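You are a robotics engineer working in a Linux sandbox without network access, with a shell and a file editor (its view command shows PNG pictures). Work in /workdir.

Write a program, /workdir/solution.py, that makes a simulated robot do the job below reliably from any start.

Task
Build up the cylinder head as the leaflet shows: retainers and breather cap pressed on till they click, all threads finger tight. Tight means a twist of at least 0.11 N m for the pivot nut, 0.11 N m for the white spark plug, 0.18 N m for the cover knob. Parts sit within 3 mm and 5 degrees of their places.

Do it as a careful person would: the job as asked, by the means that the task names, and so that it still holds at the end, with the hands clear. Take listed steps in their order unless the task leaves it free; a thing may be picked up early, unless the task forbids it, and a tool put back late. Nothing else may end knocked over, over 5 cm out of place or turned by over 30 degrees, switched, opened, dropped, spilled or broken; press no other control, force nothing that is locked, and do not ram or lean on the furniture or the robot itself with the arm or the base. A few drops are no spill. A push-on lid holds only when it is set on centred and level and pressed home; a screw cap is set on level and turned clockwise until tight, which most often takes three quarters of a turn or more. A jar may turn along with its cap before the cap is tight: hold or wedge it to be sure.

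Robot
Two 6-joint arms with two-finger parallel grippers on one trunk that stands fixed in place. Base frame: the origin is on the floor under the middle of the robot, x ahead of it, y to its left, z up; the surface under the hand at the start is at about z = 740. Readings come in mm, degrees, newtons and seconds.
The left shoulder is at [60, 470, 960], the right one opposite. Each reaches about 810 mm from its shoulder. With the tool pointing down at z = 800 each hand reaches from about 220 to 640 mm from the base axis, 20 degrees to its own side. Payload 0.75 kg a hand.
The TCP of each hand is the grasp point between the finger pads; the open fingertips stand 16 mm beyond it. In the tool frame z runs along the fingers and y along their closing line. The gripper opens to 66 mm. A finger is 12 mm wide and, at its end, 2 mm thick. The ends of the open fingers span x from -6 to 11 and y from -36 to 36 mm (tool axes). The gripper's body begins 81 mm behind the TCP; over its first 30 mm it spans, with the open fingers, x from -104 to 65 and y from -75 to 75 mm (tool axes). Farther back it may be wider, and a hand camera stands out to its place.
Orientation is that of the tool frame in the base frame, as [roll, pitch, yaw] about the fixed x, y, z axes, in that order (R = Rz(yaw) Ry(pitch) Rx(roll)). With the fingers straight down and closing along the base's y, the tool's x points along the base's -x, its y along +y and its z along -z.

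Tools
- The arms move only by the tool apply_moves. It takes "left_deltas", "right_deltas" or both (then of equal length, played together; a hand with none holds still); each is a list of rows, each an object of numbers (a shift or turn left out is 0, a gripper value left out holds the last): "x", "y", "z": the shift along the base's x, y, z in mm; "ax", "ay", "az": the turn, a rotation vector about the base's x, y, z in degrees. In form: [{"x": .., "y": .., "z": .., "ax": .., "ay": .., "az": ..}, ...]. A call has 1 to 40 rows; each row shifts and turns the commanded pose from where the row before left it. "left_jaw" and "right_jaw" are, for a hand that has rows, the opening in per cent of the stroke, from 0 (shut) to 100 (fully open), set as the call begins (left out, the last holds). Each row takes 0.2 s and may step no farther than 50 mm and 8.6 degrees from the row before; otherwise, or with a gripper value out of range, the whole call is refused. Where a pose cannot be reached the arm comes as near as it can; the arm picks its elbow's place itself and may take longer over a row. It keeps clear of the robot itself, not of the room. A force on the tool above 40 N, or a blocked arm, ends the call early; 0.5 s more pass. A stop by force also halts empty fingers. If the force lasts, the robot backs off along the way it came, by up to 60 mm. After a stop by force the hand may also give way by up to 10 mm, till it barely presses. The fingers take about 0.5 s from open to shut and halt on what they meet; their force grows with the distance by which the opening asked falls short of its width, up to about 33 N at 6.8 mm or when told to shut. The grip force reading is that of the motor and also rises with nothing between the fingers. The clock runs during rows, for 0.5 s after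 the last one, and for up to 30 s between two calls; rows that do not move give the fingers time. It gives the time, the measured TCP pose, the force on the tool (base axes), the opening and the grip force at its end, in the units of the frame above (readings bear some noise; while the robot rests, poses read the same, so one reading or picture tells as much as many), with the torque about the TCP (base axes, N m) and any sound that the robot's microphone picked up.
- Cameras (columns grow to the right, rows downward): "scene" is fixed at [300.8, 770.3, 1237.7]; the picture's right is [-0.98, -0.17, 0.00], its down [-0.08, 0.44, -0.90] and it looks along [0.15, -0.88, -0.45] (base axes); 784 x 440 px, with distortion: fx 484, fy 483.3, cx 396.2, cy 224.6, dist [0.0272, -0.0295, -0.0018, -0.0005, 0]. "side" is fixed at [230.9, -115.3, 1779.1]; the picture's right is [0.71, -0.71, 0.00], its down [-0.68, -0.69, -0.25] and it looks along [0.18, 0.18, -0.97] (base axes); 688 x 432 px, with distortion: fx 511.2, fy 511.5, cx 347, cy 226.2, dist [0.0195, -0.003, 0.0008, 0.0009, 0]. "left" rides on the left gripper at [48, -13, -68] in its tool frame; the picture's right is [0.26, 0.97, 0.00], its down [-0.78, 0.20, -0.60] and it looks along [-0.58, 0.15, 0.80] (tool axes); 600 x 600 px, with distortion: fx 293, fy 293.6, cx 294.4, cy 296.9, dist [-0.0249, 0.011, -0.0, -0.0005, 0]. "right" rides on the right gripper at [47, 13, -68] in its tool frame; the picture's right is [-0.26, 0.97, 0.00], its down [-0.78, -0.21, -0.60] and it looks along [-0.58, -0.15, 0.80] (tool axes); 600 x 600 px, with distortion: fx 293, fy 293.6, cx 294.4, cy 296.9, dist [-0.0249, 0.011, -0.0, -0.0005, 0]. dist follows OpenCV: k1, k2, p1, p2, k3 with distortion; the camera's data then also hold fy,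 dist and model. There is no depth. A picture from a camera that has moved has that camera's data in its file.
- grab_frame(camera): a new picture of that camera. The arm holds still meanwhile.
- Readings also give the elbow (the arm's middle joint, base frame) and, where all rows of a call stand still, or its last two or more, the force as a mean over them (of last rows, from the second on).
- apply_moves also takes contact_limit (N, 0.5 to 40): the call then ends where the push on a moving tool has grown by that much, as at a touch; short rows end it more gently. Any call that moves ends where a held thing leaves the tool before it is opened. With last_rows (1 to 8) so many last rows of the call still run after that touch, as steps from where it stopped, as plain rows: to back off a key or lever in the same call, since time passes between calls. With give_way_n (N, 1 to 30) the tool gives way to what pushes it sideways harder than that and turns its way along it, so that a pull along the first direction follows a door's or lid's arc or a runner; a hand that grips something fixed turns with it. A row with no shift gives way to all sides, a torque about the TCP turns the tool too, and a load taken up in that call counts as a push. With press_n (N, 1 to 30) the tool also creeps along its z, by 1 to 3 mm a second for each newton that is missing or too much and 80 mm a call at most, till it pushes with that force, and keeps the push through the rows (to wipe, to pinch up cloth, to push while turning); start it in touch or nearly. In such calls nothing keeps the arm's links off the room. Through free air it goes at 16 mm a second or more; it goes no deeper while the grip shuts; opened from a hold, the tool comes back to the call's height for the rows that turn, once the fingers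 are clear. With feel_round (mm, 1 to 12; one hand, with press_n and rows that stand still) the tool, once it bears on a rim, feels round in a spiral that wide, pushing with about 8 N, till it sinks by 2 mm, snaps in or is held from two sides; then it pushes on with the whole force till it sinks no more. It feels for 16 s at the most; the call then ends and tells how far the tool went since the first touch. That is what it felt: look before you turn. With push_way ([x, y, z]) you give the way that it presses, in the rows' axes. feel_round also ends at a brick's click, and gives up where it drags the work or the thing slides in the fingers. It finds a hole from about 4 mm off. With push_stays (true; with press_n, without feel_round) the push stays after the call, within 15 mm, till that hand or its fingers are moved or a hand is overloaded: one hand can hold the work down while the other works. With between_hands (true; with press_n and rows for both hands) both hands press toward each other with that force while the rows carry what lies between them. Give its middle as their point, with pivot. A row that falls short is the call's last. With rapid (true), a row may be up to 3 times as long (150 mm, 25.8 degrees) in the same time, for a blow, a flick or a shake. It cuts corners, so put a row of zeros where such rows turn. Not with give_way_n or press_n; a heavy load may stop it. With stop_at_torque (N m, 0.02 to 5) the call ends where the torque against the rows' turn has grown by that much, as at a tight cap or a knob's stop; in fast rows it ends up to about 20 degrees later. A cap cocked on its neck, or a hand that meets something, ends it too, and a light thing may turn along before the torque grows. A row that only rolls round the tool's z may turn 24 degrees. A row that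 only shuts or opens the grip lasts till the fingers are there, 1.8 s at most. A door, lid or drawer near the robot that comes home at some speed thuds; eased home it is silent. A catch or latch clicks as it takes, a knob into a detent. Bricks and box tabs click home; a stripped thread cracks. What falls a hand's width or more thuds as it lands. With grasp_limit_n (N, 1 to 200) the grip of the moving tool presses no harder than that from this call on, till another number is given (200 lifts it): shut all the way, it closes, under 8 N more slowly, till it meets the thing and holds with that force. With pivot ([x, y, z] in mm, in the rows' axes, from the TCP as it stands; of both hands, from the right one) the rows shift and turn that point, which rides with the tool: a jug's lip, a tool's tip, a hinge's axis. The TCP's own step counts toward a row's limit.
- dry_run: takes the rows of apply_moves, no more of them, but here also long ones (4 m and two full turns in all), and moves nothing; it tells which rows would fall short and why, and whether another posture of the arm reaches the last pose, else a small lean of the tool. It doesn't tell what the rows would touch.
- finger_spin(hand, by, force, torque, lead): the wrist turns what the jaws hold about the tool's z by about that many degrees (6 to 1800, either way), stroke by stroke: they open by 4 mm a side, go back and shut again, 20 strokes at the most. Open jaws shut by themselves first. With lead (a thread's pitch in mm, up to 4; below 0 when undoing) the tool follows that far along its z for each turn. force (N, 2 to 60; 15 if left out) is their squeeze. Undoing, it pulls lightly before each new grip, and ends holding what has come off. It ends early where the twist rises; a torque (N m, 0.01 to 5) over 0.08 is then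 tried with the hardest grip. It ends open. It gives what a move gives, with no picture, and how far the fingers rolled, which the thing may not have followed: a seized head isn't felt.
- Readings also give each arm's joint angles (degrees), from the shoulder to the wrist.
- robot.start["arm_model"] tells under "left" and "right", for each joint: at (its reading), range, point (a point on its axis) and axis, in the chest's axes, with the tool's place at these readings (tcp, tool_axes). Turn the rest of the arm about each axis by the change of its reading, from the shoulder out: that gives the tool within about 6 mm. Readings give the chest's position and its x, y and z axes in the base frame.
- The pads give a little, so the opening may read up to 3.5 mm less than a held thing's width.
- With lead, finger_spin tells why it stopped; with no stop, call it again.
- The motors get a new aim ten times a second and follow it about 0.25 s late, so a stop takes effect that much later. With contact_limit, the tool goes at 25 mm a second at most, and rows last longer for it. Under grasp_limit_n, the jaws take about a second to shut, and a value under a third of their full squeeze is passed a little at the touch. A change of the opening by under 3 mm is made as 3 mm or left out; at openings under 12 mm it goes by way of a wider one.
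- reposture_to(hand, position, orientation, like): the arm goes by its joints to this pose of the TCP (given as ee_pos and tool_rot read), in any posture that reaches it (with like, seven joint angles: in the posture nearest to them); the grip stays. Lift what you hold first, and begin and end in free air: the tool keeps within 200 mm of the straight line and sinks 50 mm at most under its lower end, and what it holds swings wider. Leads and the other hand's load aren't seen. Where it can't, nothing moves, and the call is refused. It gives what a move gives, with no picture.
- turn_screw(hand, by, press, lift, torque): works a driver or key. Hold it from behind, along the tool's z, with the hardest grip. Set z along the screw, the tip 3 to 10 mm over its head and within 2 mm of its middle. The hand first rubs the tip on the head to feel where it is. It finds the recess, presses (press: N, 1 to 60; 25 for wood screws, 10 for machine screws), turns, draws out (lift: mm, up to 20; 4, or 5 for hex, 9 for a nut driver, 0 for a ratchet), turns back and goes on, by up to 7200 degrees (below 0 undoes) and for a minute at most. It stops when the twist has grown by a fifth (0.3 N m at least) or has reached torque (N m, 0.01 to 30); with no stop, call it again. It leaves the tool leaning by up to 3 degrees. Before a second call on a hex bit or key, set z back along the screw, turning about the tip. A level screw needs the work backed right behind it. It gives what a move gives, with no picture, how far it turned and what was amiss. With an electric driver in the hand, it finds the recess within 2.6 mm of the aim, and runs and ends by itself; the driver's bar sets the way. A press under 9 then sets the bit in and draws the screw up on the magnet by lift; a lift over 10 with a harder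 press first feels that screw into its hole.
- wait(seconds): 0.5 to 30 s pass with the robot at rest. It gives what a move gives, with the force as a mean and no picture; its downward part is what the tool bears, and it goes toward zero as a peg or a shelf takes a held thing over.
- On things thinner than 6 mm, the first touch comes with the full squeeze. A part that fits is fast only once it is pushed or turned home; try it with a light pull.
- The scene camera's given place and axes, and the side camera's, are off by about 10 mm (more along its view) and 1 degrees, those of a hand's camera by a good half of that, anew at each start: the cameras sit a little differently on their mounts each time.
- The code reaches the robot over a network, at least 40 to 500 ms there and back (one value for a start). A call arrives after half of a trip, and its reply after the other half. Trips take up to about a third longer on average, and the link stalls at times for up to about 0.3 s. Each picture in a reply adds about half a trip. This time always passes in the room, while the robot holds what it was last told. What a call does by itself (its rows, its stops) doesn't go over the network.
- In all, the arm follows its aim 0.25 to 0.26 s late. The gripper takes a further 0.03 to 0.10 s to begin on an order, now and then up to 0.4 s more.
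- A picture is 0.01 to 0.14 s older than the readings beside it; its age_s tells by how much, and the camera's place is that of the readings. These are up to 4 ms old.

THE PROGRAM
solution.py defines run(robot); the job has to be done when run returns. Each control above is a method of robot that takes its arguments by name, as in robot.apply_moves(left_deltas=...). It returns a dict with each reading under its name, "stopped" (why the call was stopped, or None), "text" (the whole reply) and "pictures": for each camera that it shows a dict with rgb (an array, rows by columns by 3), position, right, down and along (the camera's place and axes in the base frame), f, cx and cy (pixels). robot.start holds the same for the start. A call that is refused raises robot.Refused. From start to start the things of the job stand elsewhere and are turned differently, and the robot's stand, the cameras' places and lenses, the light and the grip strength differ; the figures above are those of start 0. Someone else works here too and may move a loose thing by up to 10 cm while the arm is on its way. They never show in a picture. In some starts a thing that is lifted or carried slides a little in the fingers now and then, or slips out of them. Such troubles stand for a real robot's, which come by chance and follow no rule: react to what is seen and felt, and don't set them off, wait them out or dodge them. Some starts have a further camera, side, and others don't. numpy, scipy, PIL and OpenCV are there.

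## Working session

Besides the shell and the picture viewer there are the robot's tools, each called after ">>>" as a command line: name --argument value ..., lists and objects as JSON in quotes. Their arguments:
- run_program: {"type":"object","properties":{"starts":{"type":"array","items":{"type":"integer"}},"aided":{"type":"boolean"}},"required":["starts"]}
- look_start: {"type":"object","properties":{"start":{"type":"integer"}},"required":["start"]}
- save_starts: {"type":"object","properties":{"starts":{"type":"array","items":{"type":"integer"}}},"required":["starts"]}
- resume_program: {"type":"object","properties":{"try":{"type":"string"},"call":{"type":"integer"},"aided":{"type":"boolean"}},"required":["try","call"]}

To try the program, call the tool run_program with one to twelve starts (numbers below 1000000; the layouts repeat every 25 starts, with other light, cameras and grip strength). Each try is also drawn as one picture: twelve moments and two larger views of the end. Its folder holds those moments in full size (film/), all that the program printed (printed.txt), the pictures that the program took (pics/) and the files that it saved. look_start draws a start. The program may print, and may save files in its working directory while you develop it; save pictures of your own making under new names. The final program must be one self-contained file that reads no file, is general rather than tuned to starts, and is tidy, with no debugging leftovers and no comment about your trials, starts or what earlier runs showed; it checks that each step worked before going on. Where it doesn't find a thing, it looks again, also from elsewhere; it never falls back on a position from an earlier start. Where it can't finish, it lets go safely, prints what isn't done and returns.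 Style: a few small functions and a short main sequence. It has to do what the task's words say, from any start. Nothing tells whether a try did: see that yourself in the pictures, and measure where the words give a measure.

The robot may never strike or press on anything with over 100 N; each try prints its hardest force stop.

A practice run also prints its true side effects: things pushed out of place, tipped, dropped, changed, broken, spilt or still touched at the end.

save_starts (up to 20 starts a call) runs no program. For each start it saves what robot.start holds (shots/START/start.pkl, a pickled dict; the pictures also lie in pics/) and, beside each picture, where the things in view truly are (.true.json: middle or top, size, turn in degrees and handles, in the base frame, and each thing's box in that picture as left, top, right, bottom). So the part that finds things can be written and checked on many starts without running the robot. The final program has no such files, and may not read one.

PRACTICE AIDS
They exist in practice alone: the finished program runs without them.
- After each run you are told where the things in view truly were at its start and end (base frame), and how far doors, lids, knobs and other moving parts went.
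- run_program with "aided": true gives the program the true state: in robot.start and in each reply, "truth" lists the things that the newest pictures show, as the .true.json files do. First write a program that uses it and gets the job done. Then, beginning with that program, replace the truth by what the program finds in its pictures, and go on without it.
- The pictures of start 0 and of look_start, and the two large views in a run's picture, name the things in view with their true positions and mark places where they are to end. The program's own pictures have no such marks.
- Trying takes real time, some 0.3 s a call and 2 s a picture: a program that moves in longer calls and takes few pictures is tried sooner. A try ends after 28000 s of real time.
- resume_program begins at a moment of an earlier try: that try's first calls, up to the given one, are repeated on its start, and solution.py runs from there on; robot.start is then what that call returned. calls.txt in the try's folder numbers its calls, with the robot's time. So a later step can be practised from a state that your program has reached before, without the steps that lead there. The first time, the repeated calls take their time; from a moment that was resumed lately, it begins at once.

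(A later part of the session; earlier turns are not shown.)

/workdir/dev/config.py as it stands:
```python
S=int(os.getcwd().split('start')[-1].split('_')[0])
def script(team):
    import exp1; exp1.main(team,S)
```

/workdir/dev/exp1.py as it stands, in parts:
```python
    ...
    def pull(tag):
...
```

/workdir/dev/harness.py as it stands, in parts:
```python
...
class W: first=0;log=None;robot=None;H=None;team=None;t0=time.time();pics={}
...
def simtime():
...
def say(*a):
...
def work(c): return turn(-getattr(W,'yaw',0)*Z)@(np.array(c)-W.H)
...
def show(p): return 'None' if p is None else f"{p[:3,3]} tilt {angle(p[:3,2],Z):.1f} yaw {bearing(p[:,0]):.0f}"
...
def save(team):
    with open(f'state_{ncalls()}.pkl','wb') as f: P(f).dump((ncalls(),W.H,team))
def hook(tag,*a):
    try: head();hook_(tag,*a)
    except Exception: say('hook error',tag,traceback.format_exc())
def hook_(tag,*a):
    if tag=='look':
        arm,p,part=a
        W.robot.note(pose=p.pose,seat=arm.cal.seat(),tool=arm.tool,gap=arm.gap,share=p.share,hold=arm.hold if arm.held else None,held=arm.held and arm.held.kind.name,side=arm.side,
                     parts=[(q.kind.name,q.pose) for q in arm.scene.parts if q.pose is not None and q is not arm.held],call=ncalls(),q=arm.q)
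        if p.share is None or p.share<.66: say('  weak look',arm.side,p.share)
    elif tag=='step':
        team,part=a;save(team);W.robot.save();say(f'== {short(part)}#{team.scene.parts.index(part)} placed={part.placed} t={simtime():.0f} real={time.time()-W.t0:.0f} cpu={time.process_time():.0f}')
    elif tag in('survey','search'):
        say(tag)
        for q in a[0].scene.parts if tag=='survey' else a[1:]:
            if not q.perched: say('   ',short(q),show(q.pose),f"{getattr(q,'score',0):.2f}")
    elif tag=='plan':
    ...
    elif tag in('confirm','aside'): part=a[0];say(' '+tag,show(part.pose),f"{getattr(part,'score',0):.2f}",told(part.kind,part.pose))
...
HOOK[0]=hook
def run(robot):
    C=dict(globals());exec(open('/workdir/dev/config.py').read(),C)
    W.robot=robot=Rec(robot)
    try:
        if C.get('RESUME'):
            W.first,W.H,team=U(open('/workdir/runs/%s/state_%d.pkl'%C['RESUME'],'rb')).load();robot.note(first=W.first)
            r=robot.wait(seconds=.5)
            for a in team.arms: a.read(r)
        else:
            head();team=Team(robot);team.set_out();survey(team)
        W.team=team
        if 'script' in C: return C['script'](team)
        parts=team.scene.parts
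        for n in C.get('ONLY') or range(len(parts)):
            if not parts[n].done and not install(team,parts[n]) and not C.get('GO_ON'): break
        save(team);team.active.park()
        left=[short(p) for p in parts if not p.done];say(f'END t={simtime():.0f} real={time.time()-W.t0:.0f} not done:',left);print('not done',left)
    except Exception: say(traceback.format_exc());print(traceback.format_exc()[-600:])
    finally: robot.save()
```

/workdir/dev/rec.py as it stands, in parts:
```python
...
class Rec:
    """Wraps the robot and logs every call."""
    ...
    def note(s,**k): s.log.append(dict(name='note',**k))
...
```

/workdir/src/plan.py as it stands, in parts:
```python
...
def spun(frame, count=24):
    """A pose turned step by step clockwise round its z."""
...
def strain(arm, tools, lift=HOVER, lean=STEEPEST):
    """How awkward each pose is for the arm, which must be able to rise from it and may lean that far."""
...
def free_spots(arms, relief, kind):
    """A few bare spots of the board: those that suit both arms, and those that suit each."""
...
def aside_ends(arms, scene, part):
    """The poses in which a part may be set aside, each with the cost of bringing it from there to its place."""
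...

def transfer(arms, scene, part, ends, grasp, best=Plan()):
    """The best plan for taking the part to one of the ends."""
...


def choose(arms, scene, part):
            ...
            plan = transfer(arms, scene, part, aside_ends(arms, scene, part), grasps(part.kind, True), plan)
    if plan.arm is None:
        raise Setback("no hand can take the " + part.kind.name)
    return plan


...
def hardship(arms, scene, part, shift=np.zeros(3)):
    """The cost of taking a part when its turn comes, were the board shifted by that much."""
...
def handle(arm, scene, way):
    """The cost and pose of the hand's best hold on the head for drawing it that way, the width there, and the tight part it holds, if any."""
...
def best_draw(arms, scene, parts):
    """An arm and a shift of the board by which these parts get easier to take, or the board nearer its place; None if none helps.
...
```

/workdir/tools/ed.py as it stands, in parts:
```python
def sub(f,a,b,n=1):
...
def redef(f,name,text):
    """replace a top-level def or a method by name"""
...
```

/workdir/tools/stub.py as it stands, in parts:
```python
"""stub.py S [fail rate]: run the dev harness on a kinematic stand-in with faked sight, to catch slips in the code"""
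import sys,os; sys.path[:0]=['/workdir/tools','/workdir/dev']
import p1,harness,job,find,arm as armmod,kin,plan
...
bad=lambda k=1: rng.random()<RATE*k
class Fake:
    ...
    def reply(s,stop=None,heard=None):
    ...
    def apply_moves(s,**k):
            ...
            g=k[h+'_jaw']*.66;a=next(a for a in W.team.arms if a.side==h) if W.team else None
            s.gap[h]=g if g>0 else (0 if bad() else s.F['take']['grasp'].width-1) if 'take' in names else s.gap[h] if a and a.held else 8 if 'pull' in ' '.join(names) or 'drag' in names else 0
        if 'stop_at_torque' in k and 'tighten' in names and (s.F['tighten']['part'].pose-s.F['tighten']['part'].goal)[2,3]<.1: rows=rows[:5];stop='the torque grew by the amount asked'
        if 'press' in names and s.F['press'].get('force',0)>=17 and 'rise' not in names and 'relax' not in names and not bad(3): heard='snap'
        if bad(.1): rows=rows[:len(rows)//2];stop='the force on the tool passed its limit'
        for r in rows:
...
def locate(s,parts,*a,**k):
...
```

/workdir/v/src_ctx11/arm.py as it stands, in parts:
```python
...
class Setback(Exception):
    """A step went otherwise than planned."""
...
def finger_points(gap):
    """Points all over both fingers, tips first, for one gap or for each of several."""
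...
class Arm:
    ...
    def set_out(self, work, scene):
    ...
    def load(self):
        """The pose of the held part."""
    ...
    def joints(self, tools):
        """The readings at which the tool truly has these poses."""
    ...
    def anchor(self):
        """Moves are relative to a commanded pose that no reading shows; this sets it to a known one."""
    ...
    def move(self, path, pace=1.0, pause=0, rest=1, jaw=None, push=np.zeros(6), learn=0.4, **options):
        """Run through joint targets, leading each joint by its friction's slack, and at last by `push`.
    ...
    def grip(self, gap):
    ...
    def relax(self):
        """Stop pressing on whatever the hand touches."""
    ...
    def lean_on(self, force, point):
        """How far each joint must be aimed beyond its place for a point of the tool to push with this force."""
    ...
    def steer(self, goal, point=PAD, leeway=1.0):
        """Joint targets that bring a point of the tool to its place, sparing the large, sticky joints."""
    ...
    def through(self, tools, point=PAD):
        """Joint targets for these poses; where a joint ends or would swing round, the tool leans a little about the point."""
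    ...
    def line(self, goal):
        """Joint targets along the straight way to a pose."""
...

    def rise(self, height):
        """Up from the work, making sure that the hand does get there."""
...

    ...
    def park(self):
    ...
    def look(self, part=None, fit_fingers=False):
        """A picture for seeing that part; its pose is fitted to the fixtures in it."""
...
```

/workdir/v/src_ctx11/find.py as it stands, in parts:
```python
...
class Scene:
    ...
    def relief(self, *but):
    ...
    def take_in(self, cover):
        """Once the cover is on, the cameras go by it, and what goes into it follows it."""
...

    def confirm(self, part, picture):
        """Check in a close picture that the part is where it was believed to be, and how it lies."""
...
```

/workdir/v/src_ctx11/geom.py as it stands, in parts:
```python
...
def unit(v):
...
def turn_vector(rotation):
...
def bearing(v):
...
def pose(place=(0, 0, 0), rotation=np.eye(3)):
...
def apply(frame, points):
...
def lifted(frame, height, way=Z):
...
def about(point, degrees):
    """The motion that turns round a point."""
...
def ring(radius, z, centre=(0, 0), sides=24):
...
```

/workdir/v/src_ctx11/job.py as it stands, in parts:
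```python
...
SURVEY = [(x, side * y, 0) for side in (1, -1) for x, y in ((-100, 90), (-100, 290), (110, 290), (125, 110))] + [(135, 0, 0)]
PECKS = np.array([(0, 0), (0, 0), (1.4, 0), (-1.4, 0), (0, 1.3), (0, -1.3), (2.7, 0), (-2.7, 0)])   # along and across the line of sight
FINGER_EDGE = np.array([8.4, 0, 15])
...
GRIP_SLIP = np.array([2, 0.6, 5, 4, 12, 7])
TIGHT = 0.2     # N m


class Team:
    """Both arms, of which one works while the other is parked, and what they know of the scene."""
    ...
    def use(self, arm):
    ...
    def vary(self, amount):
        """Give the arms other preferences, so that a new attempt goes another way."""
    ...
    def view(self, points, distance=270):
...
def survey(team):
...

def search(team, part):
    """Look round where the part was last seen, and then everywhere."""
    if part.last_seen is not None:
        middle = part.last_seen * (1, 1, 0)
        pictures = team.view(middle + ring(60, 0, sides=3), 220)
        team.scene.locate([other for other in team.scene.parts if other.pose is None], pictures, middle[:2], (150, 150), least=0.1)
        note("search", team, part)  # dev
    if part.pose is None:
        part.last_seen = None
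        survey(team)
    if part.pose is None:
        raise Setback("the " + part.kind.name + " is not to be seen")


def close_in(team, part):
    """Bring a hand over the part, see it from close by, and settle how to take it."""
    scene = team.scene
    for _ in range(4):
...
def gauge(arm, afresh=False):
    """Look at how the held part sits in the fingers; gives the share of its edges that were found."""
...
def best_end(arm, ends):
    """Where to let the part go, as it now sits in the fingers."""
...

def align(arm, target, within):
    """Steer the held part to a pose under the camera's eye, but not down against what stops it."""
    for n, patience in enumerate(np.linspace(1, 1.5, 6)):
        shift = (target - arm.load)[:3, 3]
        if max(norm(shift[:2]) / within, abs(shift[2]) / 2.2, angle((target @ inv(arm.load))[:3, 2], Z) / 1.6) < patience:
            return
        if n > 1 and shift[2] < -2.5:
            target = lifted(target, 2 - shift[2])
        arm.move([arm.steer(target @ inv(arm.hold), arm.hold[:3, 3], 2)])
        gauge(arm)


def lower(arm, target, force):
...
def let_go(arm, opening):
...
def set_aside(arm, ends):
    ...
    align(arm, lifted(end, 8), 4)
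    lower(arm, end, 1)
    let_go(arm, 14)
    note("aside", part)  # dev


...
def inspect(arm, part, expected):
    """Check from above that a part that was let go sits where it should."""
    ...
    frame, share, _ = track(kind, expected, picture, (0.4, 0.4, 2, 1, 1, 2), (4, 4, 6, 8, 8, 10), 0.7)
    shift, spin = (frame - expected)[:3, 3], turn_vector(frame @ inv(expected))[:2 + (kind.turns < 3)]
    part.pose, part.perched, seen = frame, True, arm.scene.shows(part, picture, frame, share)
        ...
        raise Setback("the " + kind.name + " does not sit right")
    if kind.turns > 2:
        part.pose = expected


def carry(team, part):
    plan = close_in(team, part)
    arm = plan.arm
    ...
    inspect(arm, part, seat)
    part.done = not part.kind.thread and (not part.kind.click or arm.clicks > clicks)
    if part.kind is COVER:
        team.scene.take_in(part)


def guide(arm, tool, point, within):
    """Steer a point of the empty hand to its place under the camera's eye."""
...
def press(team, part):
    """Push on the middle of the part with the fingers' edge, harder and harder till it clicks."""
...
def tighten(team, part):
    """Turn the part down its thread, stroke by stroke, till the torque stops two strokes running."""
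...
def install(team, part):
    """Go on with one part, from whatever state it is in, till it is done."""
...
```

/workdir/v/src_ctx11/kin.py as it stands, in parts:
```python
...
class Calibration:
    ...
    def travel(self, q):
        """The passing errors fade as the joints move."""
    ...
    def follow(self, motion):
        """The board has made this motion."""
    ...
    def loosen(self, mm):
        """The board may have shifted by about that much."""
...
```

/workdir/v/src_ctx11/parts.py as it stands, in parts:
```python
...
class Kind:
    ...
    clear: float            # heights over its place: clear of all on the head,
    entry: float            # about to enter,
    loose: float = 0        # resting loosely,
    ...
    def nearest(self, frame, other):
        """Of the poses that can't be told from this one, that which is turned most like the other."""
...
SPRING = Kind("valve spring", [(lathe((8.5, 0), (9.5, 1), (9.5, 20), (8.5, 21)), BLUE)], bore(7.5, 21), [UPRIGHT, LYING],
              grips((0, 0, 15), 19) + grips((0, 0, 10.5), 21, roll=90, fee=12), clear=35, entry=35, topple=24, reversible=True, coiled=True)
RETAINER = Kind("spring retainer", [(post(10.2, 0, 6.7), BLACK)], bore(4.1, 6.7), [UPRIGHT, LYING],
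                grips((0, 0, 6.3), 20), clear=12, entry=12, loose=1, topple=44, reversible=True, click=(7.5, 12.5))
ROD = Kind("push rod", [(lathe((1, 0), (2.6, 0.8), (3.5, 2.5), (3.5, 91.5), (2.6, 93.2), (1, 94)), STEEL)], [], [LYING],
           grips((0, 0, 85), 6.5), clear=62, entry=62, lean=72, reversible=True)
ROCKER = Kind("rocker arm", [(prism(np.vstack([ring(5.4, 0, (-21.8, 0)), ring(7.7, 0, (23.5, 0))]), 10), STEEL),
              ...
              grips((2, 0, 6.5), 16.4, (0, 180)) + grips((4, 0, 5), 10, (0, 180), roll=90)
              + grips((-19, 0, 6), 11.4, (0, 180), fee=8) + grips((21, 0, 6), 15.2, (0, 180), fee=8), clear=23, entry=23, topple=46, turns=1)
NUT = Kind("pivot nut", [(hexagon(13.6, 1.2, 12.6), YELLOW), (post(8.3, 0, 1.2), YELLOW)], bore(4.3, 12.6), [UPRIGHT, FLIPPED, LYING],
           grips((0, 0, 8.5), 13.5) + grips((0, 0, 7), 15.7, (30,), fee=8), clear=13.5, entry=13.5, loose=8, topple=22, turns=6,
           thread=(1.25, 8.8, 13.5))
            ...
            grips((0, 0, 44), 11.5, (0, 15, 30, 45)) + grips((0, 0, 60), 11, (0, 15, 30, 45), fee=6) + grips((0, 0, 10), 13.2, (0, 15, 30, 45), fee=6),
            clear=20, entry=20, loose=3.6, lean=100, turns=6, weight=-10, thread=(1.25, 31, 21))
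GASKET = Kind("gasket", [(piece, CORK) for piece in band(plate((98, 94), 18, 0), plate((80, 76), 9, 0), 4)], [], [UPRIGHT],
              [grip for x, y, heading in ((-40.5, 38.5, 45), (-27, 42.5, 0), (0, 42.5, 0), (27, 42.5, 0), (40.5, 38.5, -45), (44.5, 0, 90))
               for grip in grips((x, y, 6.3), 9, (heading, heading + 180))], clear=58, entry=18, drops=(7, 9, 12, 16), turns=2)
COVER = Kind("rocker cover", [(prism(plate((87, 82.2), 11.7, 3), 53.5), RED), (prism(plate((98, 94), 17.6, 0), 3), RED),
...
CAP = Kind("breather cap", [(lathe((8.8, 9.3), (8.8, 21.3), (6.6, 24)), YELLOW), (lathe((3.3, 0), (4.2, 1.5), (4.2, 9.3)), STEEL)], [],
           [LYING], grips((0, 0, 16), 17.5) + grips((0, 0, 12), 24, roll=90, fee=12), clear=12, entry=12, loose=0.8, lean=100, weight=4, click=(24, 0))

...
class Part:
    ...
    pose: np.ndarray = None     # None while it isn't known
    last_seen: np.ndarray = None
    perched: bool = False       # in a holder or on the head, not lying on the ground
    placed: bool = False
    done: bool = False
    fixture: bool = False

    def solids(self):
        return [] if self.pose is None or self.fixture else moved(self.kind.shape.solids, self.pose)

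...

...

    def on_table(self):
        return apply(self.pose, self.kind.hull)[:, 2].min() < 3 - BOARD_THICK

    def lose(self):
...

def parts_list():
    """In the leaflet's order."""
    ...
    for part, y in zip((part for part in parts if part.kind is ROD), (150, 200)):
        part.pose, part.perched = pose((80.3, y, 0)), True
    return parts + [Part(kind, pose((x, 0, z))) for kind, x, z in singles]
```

```bash
cd /workdir; cat > /tmp/e3.py <<'EOF'
import sys; sys.path.insert(0,'/workdir/tools')
from ed import *
import re
# kinds: ledge instead of entry
sub('parts','    entry: float            # about to enter,','    ledge: float            # caught, being off centre,')
for a,b in (('entry=35','ledge=32'),('clear=12, entry=12, loose=1','clear=13, ledge=9.7, loose=1'),('clear=62, entry=62, lean=72','clear=61, ledge=57.5, lean=72'),('clear=23, entry=23','clear=23, ledge=19.8'),
            ('clear=13.5, entry=13.5','clear=13, ledge=9.8'),('entry=20','ledge=16.6'),('entry=18','ledge=14.5'),('entry=7','ledge=2.5'),('clear=62, entry=62','clear=60, ledge=57'),('entry=12, loose=0.8','ledge=9.3, loose=0.8')): sub('parts',a,b)
sub('parts','    fixture: bool = False\n','    fixture: bool = False\n    awkward: bool = False       # it lay out of easy reach\n')
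sub('arm','    def rise(self, height):','''    def reach(self, goal, point=PAD, leeway=1.0, **options):
        """Go straight to a pose, with care for where that point of the tool ends."""
        self.move([*self.line(goal)[:-1], self.steer(goal, point, leeway)], **options)

    def rise(self, height):''')
redef('job','align','''
def align(arm, target, within):
    """Steer the held part to a pose under the camera's eye, but not down against what stops it."""
    for n, patience in enumerate(np.linspace(1, 1.5, 6)):
        shift, spin = (target - arm.load)[:3, 3], turn_vector(target @ inv(arm.load))
        if max(norm(shift[:2]) / within, abs(shift[2]) / 2.2, norm(spin / (1.6, 1.6, 2.2))) < patience:
            return
        if n > 1 and shift[2] < -2.5:
            target = lifted(target, 2 - shift[2])
        arm.reach(target @ inv(arm.hold), arm.hold[:3, 3], 2)
        gauge(arm)
''')
redef('job','lower','''
def lower(arm, target, force=0):
    """Go down with the held part, and push if asked to; gives how far it stays short."""
    tool, tip = pose((target - arm.load)[:3, 3]) @ arm.tool, arm.hold[:3, 3]
    arm.reach(tool, tip, 2, pace=0.3, push=arm.lean_on(-force * Z, tip), learn=0)
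    gauge(arm)
    return (arm.load - target)[2, 3]
''')
sub('job','    lower(arm, end, 1)\n','    lower(arm, lifted(end, -1))\n')
redef('job','insert','''
def bites(arm):
    """Give the held nut a short turn under a light push; tells whether it then stands a pull."""
    arm.relax()
    push, path = arm.lean_on(-4 * Z, PAD), arm.through([about(arm.load[:3, 3], -degrees * Z) @ arm.tool for degrees in (15, 30, 45)])
    arm.move(path + push, learn=0)
    arm.relax()
    before = arm.tool
    arm.move([arm.q], pace=0.5, push=arm.lean_on(7 * Z, PAD), learn=0)
    note("bites", arm, apply(arm.tool - before, PAD))  # dev
    return apply(arm.tool - before, PAD)[2] < 2.5


def enters(arm, seat):
    """Lower the held part on to its seat; gives the pose in which it was caught, or None if it went in."""
    kind, clicks = arm.held.kind, arm.clicks
    depth, rest = kind.ledge - kind.loose, lifted(seat, kind.loose)
    lower(arm, lifted(rest, max(depth - 8, -1.5)))
    if depth > 5 and (arm.load - seat)[2, 3] > kind.ledge - 4:
        return arm.load
    if kind is NUT:
        caught = arm.load
        return None if norm((caught - seat)[:2, 3]) < 2 and bites(arm) else caught
    short = lower(arm, rest, 3)
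    seated = short < 4 if depth > 5 else short < 1.6 and norm((arm.load - arm.held.goal)[:2, 3]) < 2.2
    return None if seated or arm.clicks > clicks else arm.load


def insert(arm, ends):
    """Bring the held part into its place; where it catches, lift it and try a little to one side."""
    kind = arm.held.kind
    if kind is NUT:
        ends = ends._replace(fees=np.roll(strain(arm, ends.poses @ inv(arm.hold)), -3).clip(0, 60))    # room for its first turn
    end = best_end(arm, ends)
    seat = pose(arm.held.goal[:3, 3], end[:3, :3])
    arm.travel(arm.joints(lifted(seat, kind.clear + 15) @ inv(arm.hold)))
    gauge(arm)
    if kind.clear > kind.ledge + 5:
        align(arm, lifted(seat, kind.clear), 1.8)
    entry = max(kind.ledge, (end - seat)[2, 3]) + 3.5
    for along, across in PECKS:
        sight = unit((arm.load - arm.tool @ arm.cal.seat())[:3, 3])
        shift = pose(along * unit(sight * (1, 1, 0)) + across * unit(np.cross(Z, sight)))
        align(arm, shift @ lifted(seat, entry), 0.7)
        caught = enters(arm, shift @ seat) if kind is not GASKET else None if lower(arm, end) < 4 else arm.load
        if caught is None:
            return lifted(seat, kind.loose)
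        note("caught", arm, show(caught))  # dev
        error = (caught - seat)[2, 3] - kind.ledge      # the camera judges distance poorly; the ledge's height tells it
        if abs(error) < 4 and kind is not GASKET:
            arm.grasp = inv(arm.tool) @ pose(-sight * error * sight[2] / (sight[2] ** 2 + 0.06)) @ arm.tool @ arm.grasp
        arm.rise(max(entry + 3 - (arm.load - seat)[2, 3], 1))
        gauge(arm, afresh=True)
    raise Setback("the " + kind.name + " does not go in")
''')
sub('job','note("caught", arm, show(caught))','note("caught", arm, caught[:3, 3])')
sub('job','''    if kind.turns > 2:
        part.pose = expected
''','''    if kind.turns > 2:
        part.pose = expected
    part.done = not kind.thread and not kind.click
    if kind is COVER:
        arm.scene.take_in(part)
''')
sub('job','''    part.done = not part.kind.thread and (not part.kind.click or arm.clicks > clicks)
    if part.kind is COVER:
        team.scene.take_in(part)
''','''    part.done |= bool(part.kind.click) and arm.clicks > clicks
''')
redef('job','search','''
def search(team, part):
    """Look at its place if it was lost over that, round where it was last seen, and then everywhere."""
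    middle = part.last_seen
    if middle is not None and norm((middle - part.goal[:3, 3])[:2]) < 25 and team.view([part.goal[:3, 3]], 150):
        with suppress(Setback):
            inspect(team.active, part, lifted(part.goal, part.kind.loose))
    if middle is not None and part.pose is None:
        pictures = team.view(middle * (1, 1, 0) + ring(60, 0, sides=3), 220)
        team.scene.locate([other for other in team.scene.parts if other.pose is None], pictures, middle[:2], (150, 150), least=0.1)
        note("search", team, part)  # dev
    if part.pose is None:
        part.last_seen = None
        survey(team)
    if part.pose is None:
        raise Setback("the " + part.kind.name + " is not to be seen")
''')
redef('job','recover','''
def draw_board(team, arm, shift):
    """Take hold of the head and slide the board over the table."""
    _, tool, width, tight = handle(arm, team.scene, shift)
    team.use(arm).travel(arm.joints(lifted(tool, 40)), jaw=width + 14)
    guide(arm, lifted(tool, 16), PAD, 2)
    guide(arm, tool, PAD, 1.6)
    arm.grip(0)
    start, base, push = arm.tool, arm.cal.base(), np.zeros(6)
    count = int(norm(shift) / 25) + 1
    with suppress(Setback):
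        for q in arm.through([pose(shift * min(k / count, 1)) @ start for k in range(1, count + 5)]):
            arm.move([q], pace=0.25, push=push, learn=0)
            push = (push + 0.6 * (q - arm.q)).clip(-2.5, 2.5)
            note("draw", arm, apply(arm.tool - start, PAD))  # dev
            if arm.gap < 3 or (apply(arm.tool - start, PAD) - shift) @ unit(shift) > -4:
                break
    arm.relax()
    arm.cal.follow(pose(apply(arm.tool - start, PAD) * (1, 1, 0) * (arm.gap > 3)))
    arm.cal.loosen(6)
    arm.grip(width + 14)
    arm.rise(45)
    arm.look()
    motion = base @ inv(arm.cal.base())
    note("drawn", motion[:3, 3], bearing(motion[:, 0]))  # dev
    team.scene.follow(motion)
    for other in team.arms:
        if other is not arm:
            other.cal.follow(motion)
    if tight:
        tight.done = False
    survey(team)


def make_room(team, parts):
    """Move the board where one of these parts is out of easy reach, or back where it has strayed; tells whether it did."""
    scene = team.scene
    costs = {part: hardship(team.arms, scene, part) for part in parts if part.pose is not None and not part.perched}
    if max(costs.values(), default=0) < AWKWARD and norm(scene.home[:2, 3]) < ASTRAY:
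        return False
    for part, cost in costs.items():
        part.awkward |= cost > AWKWARD / 2
    arm, shift = best_draw(team.arms, scene, [part for part in scene.parts if part.awkward and part.pose is not None and not part.perched])
    note("room", [round(cost) for cost in costs.values()], arm and arm.side, shift)  # dev
    if arm:
        draw_board(team, arm, shift)
    return arm is not None


def put_down(team, neatly):
    """Get rid of what the hand still holds after a setback, without letting it fall."""
    arm, part = team.active, team.active.held
    arm.grip(0)
    part.pose, seat = arm.load, lifted(part.kind.nearest(part.goal, arm.load), part.kind.loose)
    if arm.gap < 2.5:
        arm.held = None
        return part.lose()
    if norm((part.pose - seat)[:3, 3]) < 3:
        let_go(arm, 6)
        return inspect(arm, part, seat)
    if norm((part.pose - seat)[:2, 3]) < 15:
        arm.rise(max(part.kind.clear + 5 - (part.pose - part.goal)[2, 3], 1))
    set_aside(arm, aside_ends([arm], team.scene, part) if neatly else plain_ends(arm, team.scene))


def recover(arm):
    """Stop pressing, and let go of anything that the hand isn't carrying."""
    with suppress(Setback):
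        arm.relax()
        if not arm.held and arm.reply[arm.side + "_gripper_force"] > 5:
            arm.grip(arm.gap + 8)
        arm.anchor()
    arm.cal.loosen(3)
''')
redef('job','install','''
def advance(team, part, neatly):
    """Take the next step with a part, from whatever state it is in."""
    if team.active.held:
        put_down(team, neatly)
    elif part.pose is None:
        search(team, part)
    elif make_room(team, [part]):
        return
    elif not part.placed:
        carry(team, part)
    elif part.kind.click:
        press(team, part)
    else:
        tighten(team, part)


def build(team):
    """Work through the parts in their order. One that is in its place but won't go home is left so; one that isn't ends the work."""
    steps, setbacks, failed = Counter(), Counter(), False
    while True:
        part = next((part for part in team.scene.parts if not part.done and not (part.placed and setbacks[part] > PATIENCE)), None)
        spent = setbacks[part] - PATIENCE - 3 * bool(team.active.held)
        if part is None or spent > 0 or steps[part] > 4 * PATIENCE:
            return
        note("step", team, part)  # dev
        steps[part] += 1
        carrying = team.active.held
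        try:
            advance(team, part, not failed)
            failed = False
        except Setback as setback:
            print(f"{part.kind.name}: {setback}")
            note("setback", team, part, setback)  # dev
            setbacks[part], failed = setbacks[part] + 1, bool(carrying)
            recover(team.active)
        team.vary(setbacks[part] > 1 and not part.done)
''')
redef('job','run','''
def run(robot):
    team = Team(robot)
    try:
        team.set_out()
        survey(team)
        with suppress(Setback):
            make_room(team, team.scene.parts)
        build(team)
        team.active.park()
    except Setback as setback:
        print(setback)
    left = [part.kind.name for part in (team.scene.parts if team.scene else parts_list()) if not part.done]
    print("Not done: " + ", ".join(left) if left else "The head is built up.")
''')
sub('job','TIGHT = 0.2     # N m','TIGHT = 0.2     # N m\nPATIENCE = 10   # setbacks with one part')
sub('job','PECKS = np.array([(0, 0), (0, 0), (1.4, 0), (-1.4, 0), (0, 1.3), (0, -1.3), (2.7, 0), (-2.7, 0)])','PECKS = [(0, 0)] * 3 + [(1.4, 0), (-1.4, 0), (0, 1.3), (0, -1.3), (2.7, 0), (-2.7, 0)]')
sub('plan','def transfer(arms','''def plain_ends(arm, scene):
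    """The poses of the held part with the hand upright over a bare spot, as low as it can go."""
    kind = arm.held.kind
    height = np.vstack([finger_points(arm.gap), apply(arm.hold, kind.hull)])[:, 2].max() + 1.5
    tools = [spun(pose((*spot, height))) @ pose(rotation=DOWN) for spot in free_spots([arm], scene.relief(arm.held), kind)]
    return Ends(np.reshape(tools, (-1, 4, 4)) @ arm.hold, 0, 45, STEEPEST, False)


def transfer(arms''')
sub('/workdir/dev/harness.py','''        for n in C.get('ONLY') or range(len(parts)):
            if not parts[n].done and not install(team,parts[n]) and not C.get('GO_ON'): break
''','''        for n,p in enumerate(parts):
            if C.get('ONLY') and n not in C['ONLY']: p.done=True
        if not C.get('RESUME'):
            with suppress(Setback): make_room(team,[p for p in parts if not p.done])
        build(team)
''')
sub('/workdir/dev/harness.py',"    if tag=='look':","    if tag=='step' and simtime()>W.limit: raise RuntimeError('time limit')\n    if tag=='look':") if 0 else None
EOF
python3 /tmp/e3.py; echo "S=int(os.getcwd().split('start')[-1].split('_')[0])" > dev/config.py; export OMP_NUM_THREADS=1; (time python3 tools/stub.py 0 | tail -5 & python3 tools/stub.py 31 0.1 | tail -25; wait) 2>&1 | cut -c1-200
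```

```text
valve spring: the valve spring does not sit right
spring retainer: the force on the tool passed its limit
spring retainer: the force on the tool passed its limit
spring retainer: the force on the tool passed its limit
spring retainer: the force on the tool passed its limit
spring retainer: the force on the tool passed its limit
not done ['retainer', 'rod', 'rod', 'arm', 'arm', 'nut', 'nut', 'plug', 'gasket', 'cover', 'knob', 'cap']
1294 END t=2114 real=184 not done: ['retainer', 'rod', 'rod', 'arm', 'arm', 'nut', 'nut', 'plug', 'gasket', 'cover', 'knob', 'cap']
not done ['retainer', 'rod', 'rod', 'arm', 'arm', 'nut', 'nut', 'plug', 'gasket', 'cover', 'knob', 'cap']
1438 END t=2348 real=380 not done: ['retainer', 'rod', 'rod', 'arm', 'arm', 'nut', 'nut', 'plug', 'gasket', 'cover', 'knob', 'cap']

real	6m21.723s
user	6m3.253s
sys	0m14.738s
```

```bash
cd /workdir; grep -v -E "gauge|near|weak" /tmp/stub/x_start0/log.txt | cut -c1-170 | sed -n 14,40p; grep -c room /tmp/stub/x_start0/log.txt;  grep -E "room|drawn" /tmp/stub/x_start0/log.txt | head
```

```text
24     cap [ 110.4 -229.     8.3] tilt 88.7 yaw 150 0.00
24   room [4, 5, 4, 200, 4, 12, 3, 3, 7, 3, 3, 3, 4] left [-28.1  28.5   0. ]
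34   draw [  4.4  34.  140. ] roll -85.6 F [0, 0, 0] T [0, 0, 0] gap 0   [-14.   14.    0.3]
37   drawn [0. 0. 0.] 0.0
56 survey
56     spring [-128.3   51.1    0.1] tilt 0.0 yaw 33 0.00
56     spring [-157.9  -70.    -0.6] tilt 0.0 yaw 82 0.00
56     retainer [ 20.3 166.6   0.1] tilt 0.0 yaw 60 0.00
56     retainer [116.8 161.8   0.8] tilt 1.0 yaw -178 0.00
56     arm [ 27.9 201.7   0. ] tilt 0.0 yaw 180 0.00
56     arm [-14.  112.5  -0.4] tilt 0.0 yaw -166 0.00
56     nut [-72.  325.8   0. ] tilt 0.0 yaw 71 0.00
56     nut [-169.6  242.2   -0.2] tilt 0.0 yaw 32 0.00
56     plug [  94.7 -117.     8. ] tilt 88.3 yaw 72 0.00
56     gasket [ -75.3 -165.7    8.9] tilt 0.0 yaw 180 0.00
56     cover [ -91.4 -324.4   -0.3] tilt 0.7 yaw 19 0.00
56     knob [  77.3 -231.3    3.8] tilt 82.2 yaw -14 0.00
56     cap [ 110.4 -229.     8.3] tilt 88.7 yaw 150 0.00
56 == spring#0 placed=False t=93 real=14 cpu=15
56  plan spring left cost 9 lean 18 w 19 gap 31.0 final True tilt 18
59  confirm [-128.3   51.1    0.1] tilt 0.0 yaw 33 0.00 |unseen
77  inspect 0.85 True [-4. 20. 96.] tilt 0.0 yaw -30 |unseen
77 == spring#1 placed=False t=121 real=15 cpu=16
77  plan spring left cost 10 lean 27 w 19 gap 31.0 final True tilt 27
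79  confirm [-157.9  -70.    -0.6] tilt 0.0 yaw 82 0.00 |unseen
97  inspect 0.85 True [ -4. -20.  96.] tilt 0.0 yaw -30 |unseen
97 == retainer#2 placed=False t=144 real=16 cpu=18
42
24   room [4, 5, 4, 200, 4, 12, 3, 3, 7, 3, 3, 3, 4] left [-28.1  28.5   0. ]
37   drawn [0. 0. 0.] 0.0
125   room [200] left [-28.1  28.5   0. ]
138   drawn [0. 0. 0.] 0.0
157   room [200] left [-28.1  28.5   0. ]
170   drawn [0. 0. 0.] 0.0
189   room [200] left [-28.1  28.5   0. ]
202   drawn [0. 0. 0.] 0.0
221   room [200] left [-28.1  28.5   0. ]
234   drawn [0. 0. 0.] 0.0
```

```bash
cd /workdir; cat > /tmp/e4.py <<'EOF'
import sys; sys.path.insert(0,'/workdir/tools')
from ed import *
sub('/workdir/tools/stub.py',"8 if 'pull' in ' '.join(names) or 'drag' in names else 0","8 if 'draw_board' in names else 0")
sub('job','''    if tight:
        tight.done = False
    survey(team)
''','''    if tight:
        tight.done = False
    if motion[:3, 3] @ unit(shift) < 5:
        raise Setback("the board does not come along")
    survey(team)
''')
sub('parts','    last_seen: np.ndarray = None\n','    last_seen: np.ndarray = None\n    holder: np.ndarray = None   # its pose in the holder, if it comes in one\n')
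sub('parts','        part.pose, part.perched = pose((80.3, y, 0)), True\n','        part.pose = part.holder = pose((80.3, y, 0))\n        part.perched = True\n')
sub('parts','    def on_table(self):','''    def seat(self):
        return lifted(self.goal, self.kind.loose)

    def on_table(self):''')
sub('job','''    """Look at its place if it was lost over that, round where it was last seen, and then everywhere."""
    middle = part.last_seen
    if middle is not None and norm((middle - part.goal[:3, 3])[:2]) < 25 and team.view([part.goal[:3, 3]], 150):
        with suppress(Setback):
            inspect(team.active, part, lifted(part.goal, part.kind.loose))
''','''    """Look at its seat or holder if it was lost there, round where it was last seen, and then everywhere."""
    middle = part.last_seen
    for perch in [part.seat(), part.holder] * (middle is not None):
        if perch is not None and norm((middle - perch[:3, 3])[:2]) < 25 and team.view([apply(perch, part.kind.middle)], 160):
            with suppress(Setback):
                inspect(team.active, part, perch)
''')
sub('job','shift, spin = (frame - expected)[:3, 3], turn_vector(frame @ inv(expected))[:2 + (kind.turns < 3)]','shift, spin = (frame - part.seat())[:3, 3], turn_vector(frame @ inv(expected))[:2 + (kind.turns < 3)]')
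sub('job','    part.pose, seat = arm.load, lifted(part.kind.nearest(part.goal, arm.load), part.kind.loose)','    part.pose, seat = arm.load, part.kind.nearest(part.seat(), arm.load)')
sub('plan','''    if plan.arm is None:
        raise''','''    if plan.arm is None:
        scene.refute(part)
        raise''')
sub('find','    def confirm(self, part, picture):','''    def refute(self, part):
        """What was taken for this part may be something else."""
        part.lose()
        self.refuted.append((part.kind, part.last_seen))

    def confirm(self, part, picture):''')
sub('find','''        if part.pose is None:
            self.refuted.append((kind, place))
''','''        if part.pose is None:
            self.refute(part)
''')
EOF
python3 /tmp/e4.py; export OMP_NUM_THREADS=1; (time timeout 400 python3 tools/stub.py 0 | tail -5 & timeout 400 python3 tools/stub.py 31 0.06 | tail -25; wait) 2>&1 | cut -c1-200
```

```text
valve spring: the valve spring is not where it was
valve spring: the valve spring does not sit right
spring retainer: the force on the tool passed its limit
push rod: the force on the tool passed its limit
pivot nut: the pivot nut does not go in
pivot nut: the pivot nut can't be put there as it is held
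pivot nut: the pivot nut does not go in
pivot nut: the pivot nut can't be put there as it is held
pivot nut: the pivot nut does not go in
pivot nut: the pivot nut can't be put there as it is held
pivot nut: the pivot nut does not go in
pivot nut: the pivot nut does not go in
pivot nut: the pivot nut can't be put there as it is held
pivot nut: the pivot nut does not go in
pivot nut: the pivot nut can't be put there as it is held
not done ['nut', 'nut', 'plug', 'gasket', 'cover', 'knob', 'cap']
962 END t=1244 real=53 not done: ['nut', 'nut', 'plug', 'gasket', 'cover', 'knob', 'cap']
pivot nut: the pivot nut does not go in
pivot nut: the pivot nut does not go in
pivot nut: the pivot nut can't be put there as it is held
not done ['nut', 'plug', 'gasket', 'cover', 'knob', 'cap']
1522 END t=2231 real=82 not done: ['nut', 'plug', 'gasket', 'cover', 'knob', 'cap']

real	1m23.608s
user	1m19.880s
sys	0m2.648s
```

```bash
cd /workdir; python3 - <<'EOF'
import sys; sys.path.insert(0,'/workdir/tools')
from ed import *
sub('/workdir/tools/stub.py',"        if bad(.1):","        if 'bites' in names and 'before' in s.F['bites'] and not bad(4): rows=[]\n        if bad(.1):")
EOF
export OMP_NUM_THREADS=1; (time timeout 400 python3 tools/stub.py 0 | tail -5 & timeout 400 python3 tools/stub.py 31 0.08 | tail -25; wait) 2>&1 | cut -c1-200
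```

```text
valve spring: the valve spring is not where it was
valve spring: the valve spring does not sit right
spring retainer: the spring retainer does not sit right
spring retainer: the spring retainer is not under the hand
spring retainer: the spring retainer is not where it was
spring retainer: the force on the tool passed its limit
spring retainer: the spring retainer does not sit right
spring retainer: the force on the tool passed its limit
push rod: the force on the tool passed its limit
push rod: the push rod can't be put there as it is held
pivot nut: the hand does not come free
pivot nut: the hand does not come free
pivot nut: no hand can take the pivot nut
pivot nut: the fingers did not close on the pivot nut
pivot nut: the force on the tool passed its limit
pivot nut: a pose is out of reach
breather cap: the force on the tool passed its limit
not done []
861 END t=1384 real=93 not done: []
rocker cover: the rocker cover does not go in
rocker cover: the rocker cover does not go in
rocker cover: the rocker cover does not go in
not done ['cover', 'knob', 'cap']
1944 END t=2449 real=118 not done: ['cover', 'knob', 'cap']

real	1m59.336s
user	1m53.872s
sys	0m3.589s
```

```bash
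cd /workdir; python3 - <<'EOF'
import sys; sys.path.insert(0,'/workdir/tools')
from ed import *
sub('job','        if abs(error) < 4 and kind is not GASKET:','        if abs(error) < 4 and kind.size < 100:')
H='/workdir/dev/harness.py'
sub(H,"def hook(tag,*a):\n","class Late(BaseException): pass\ndef hook(tag,*a):\n    if tag=='step' and time.time()-W.t0>W.limit: save(a[0]);raise Late\n")
sub(H,"    W.robot=robot=Rec(robot)\n","    W.robot=robot=Rec(robot);W.limit=60*C.get('LIMIT',70)\n")
sub(H,"    except Exception: say(traceback.format_exc());print","    except Late: say('LATE');print('late')\n    except Exception: say(traceback.format_exc());print")
EOF
export OMP_NUM_THREADS=1; timeout 100 python3 tools/stub.py 26 | tail -2; free -m | head -2
```

```text
not done []
763 END t=1216 real=75 not done: []
               total        used        free      shared  buff/cache   available
Mem:            3984         404        3452          13         365        3580
```

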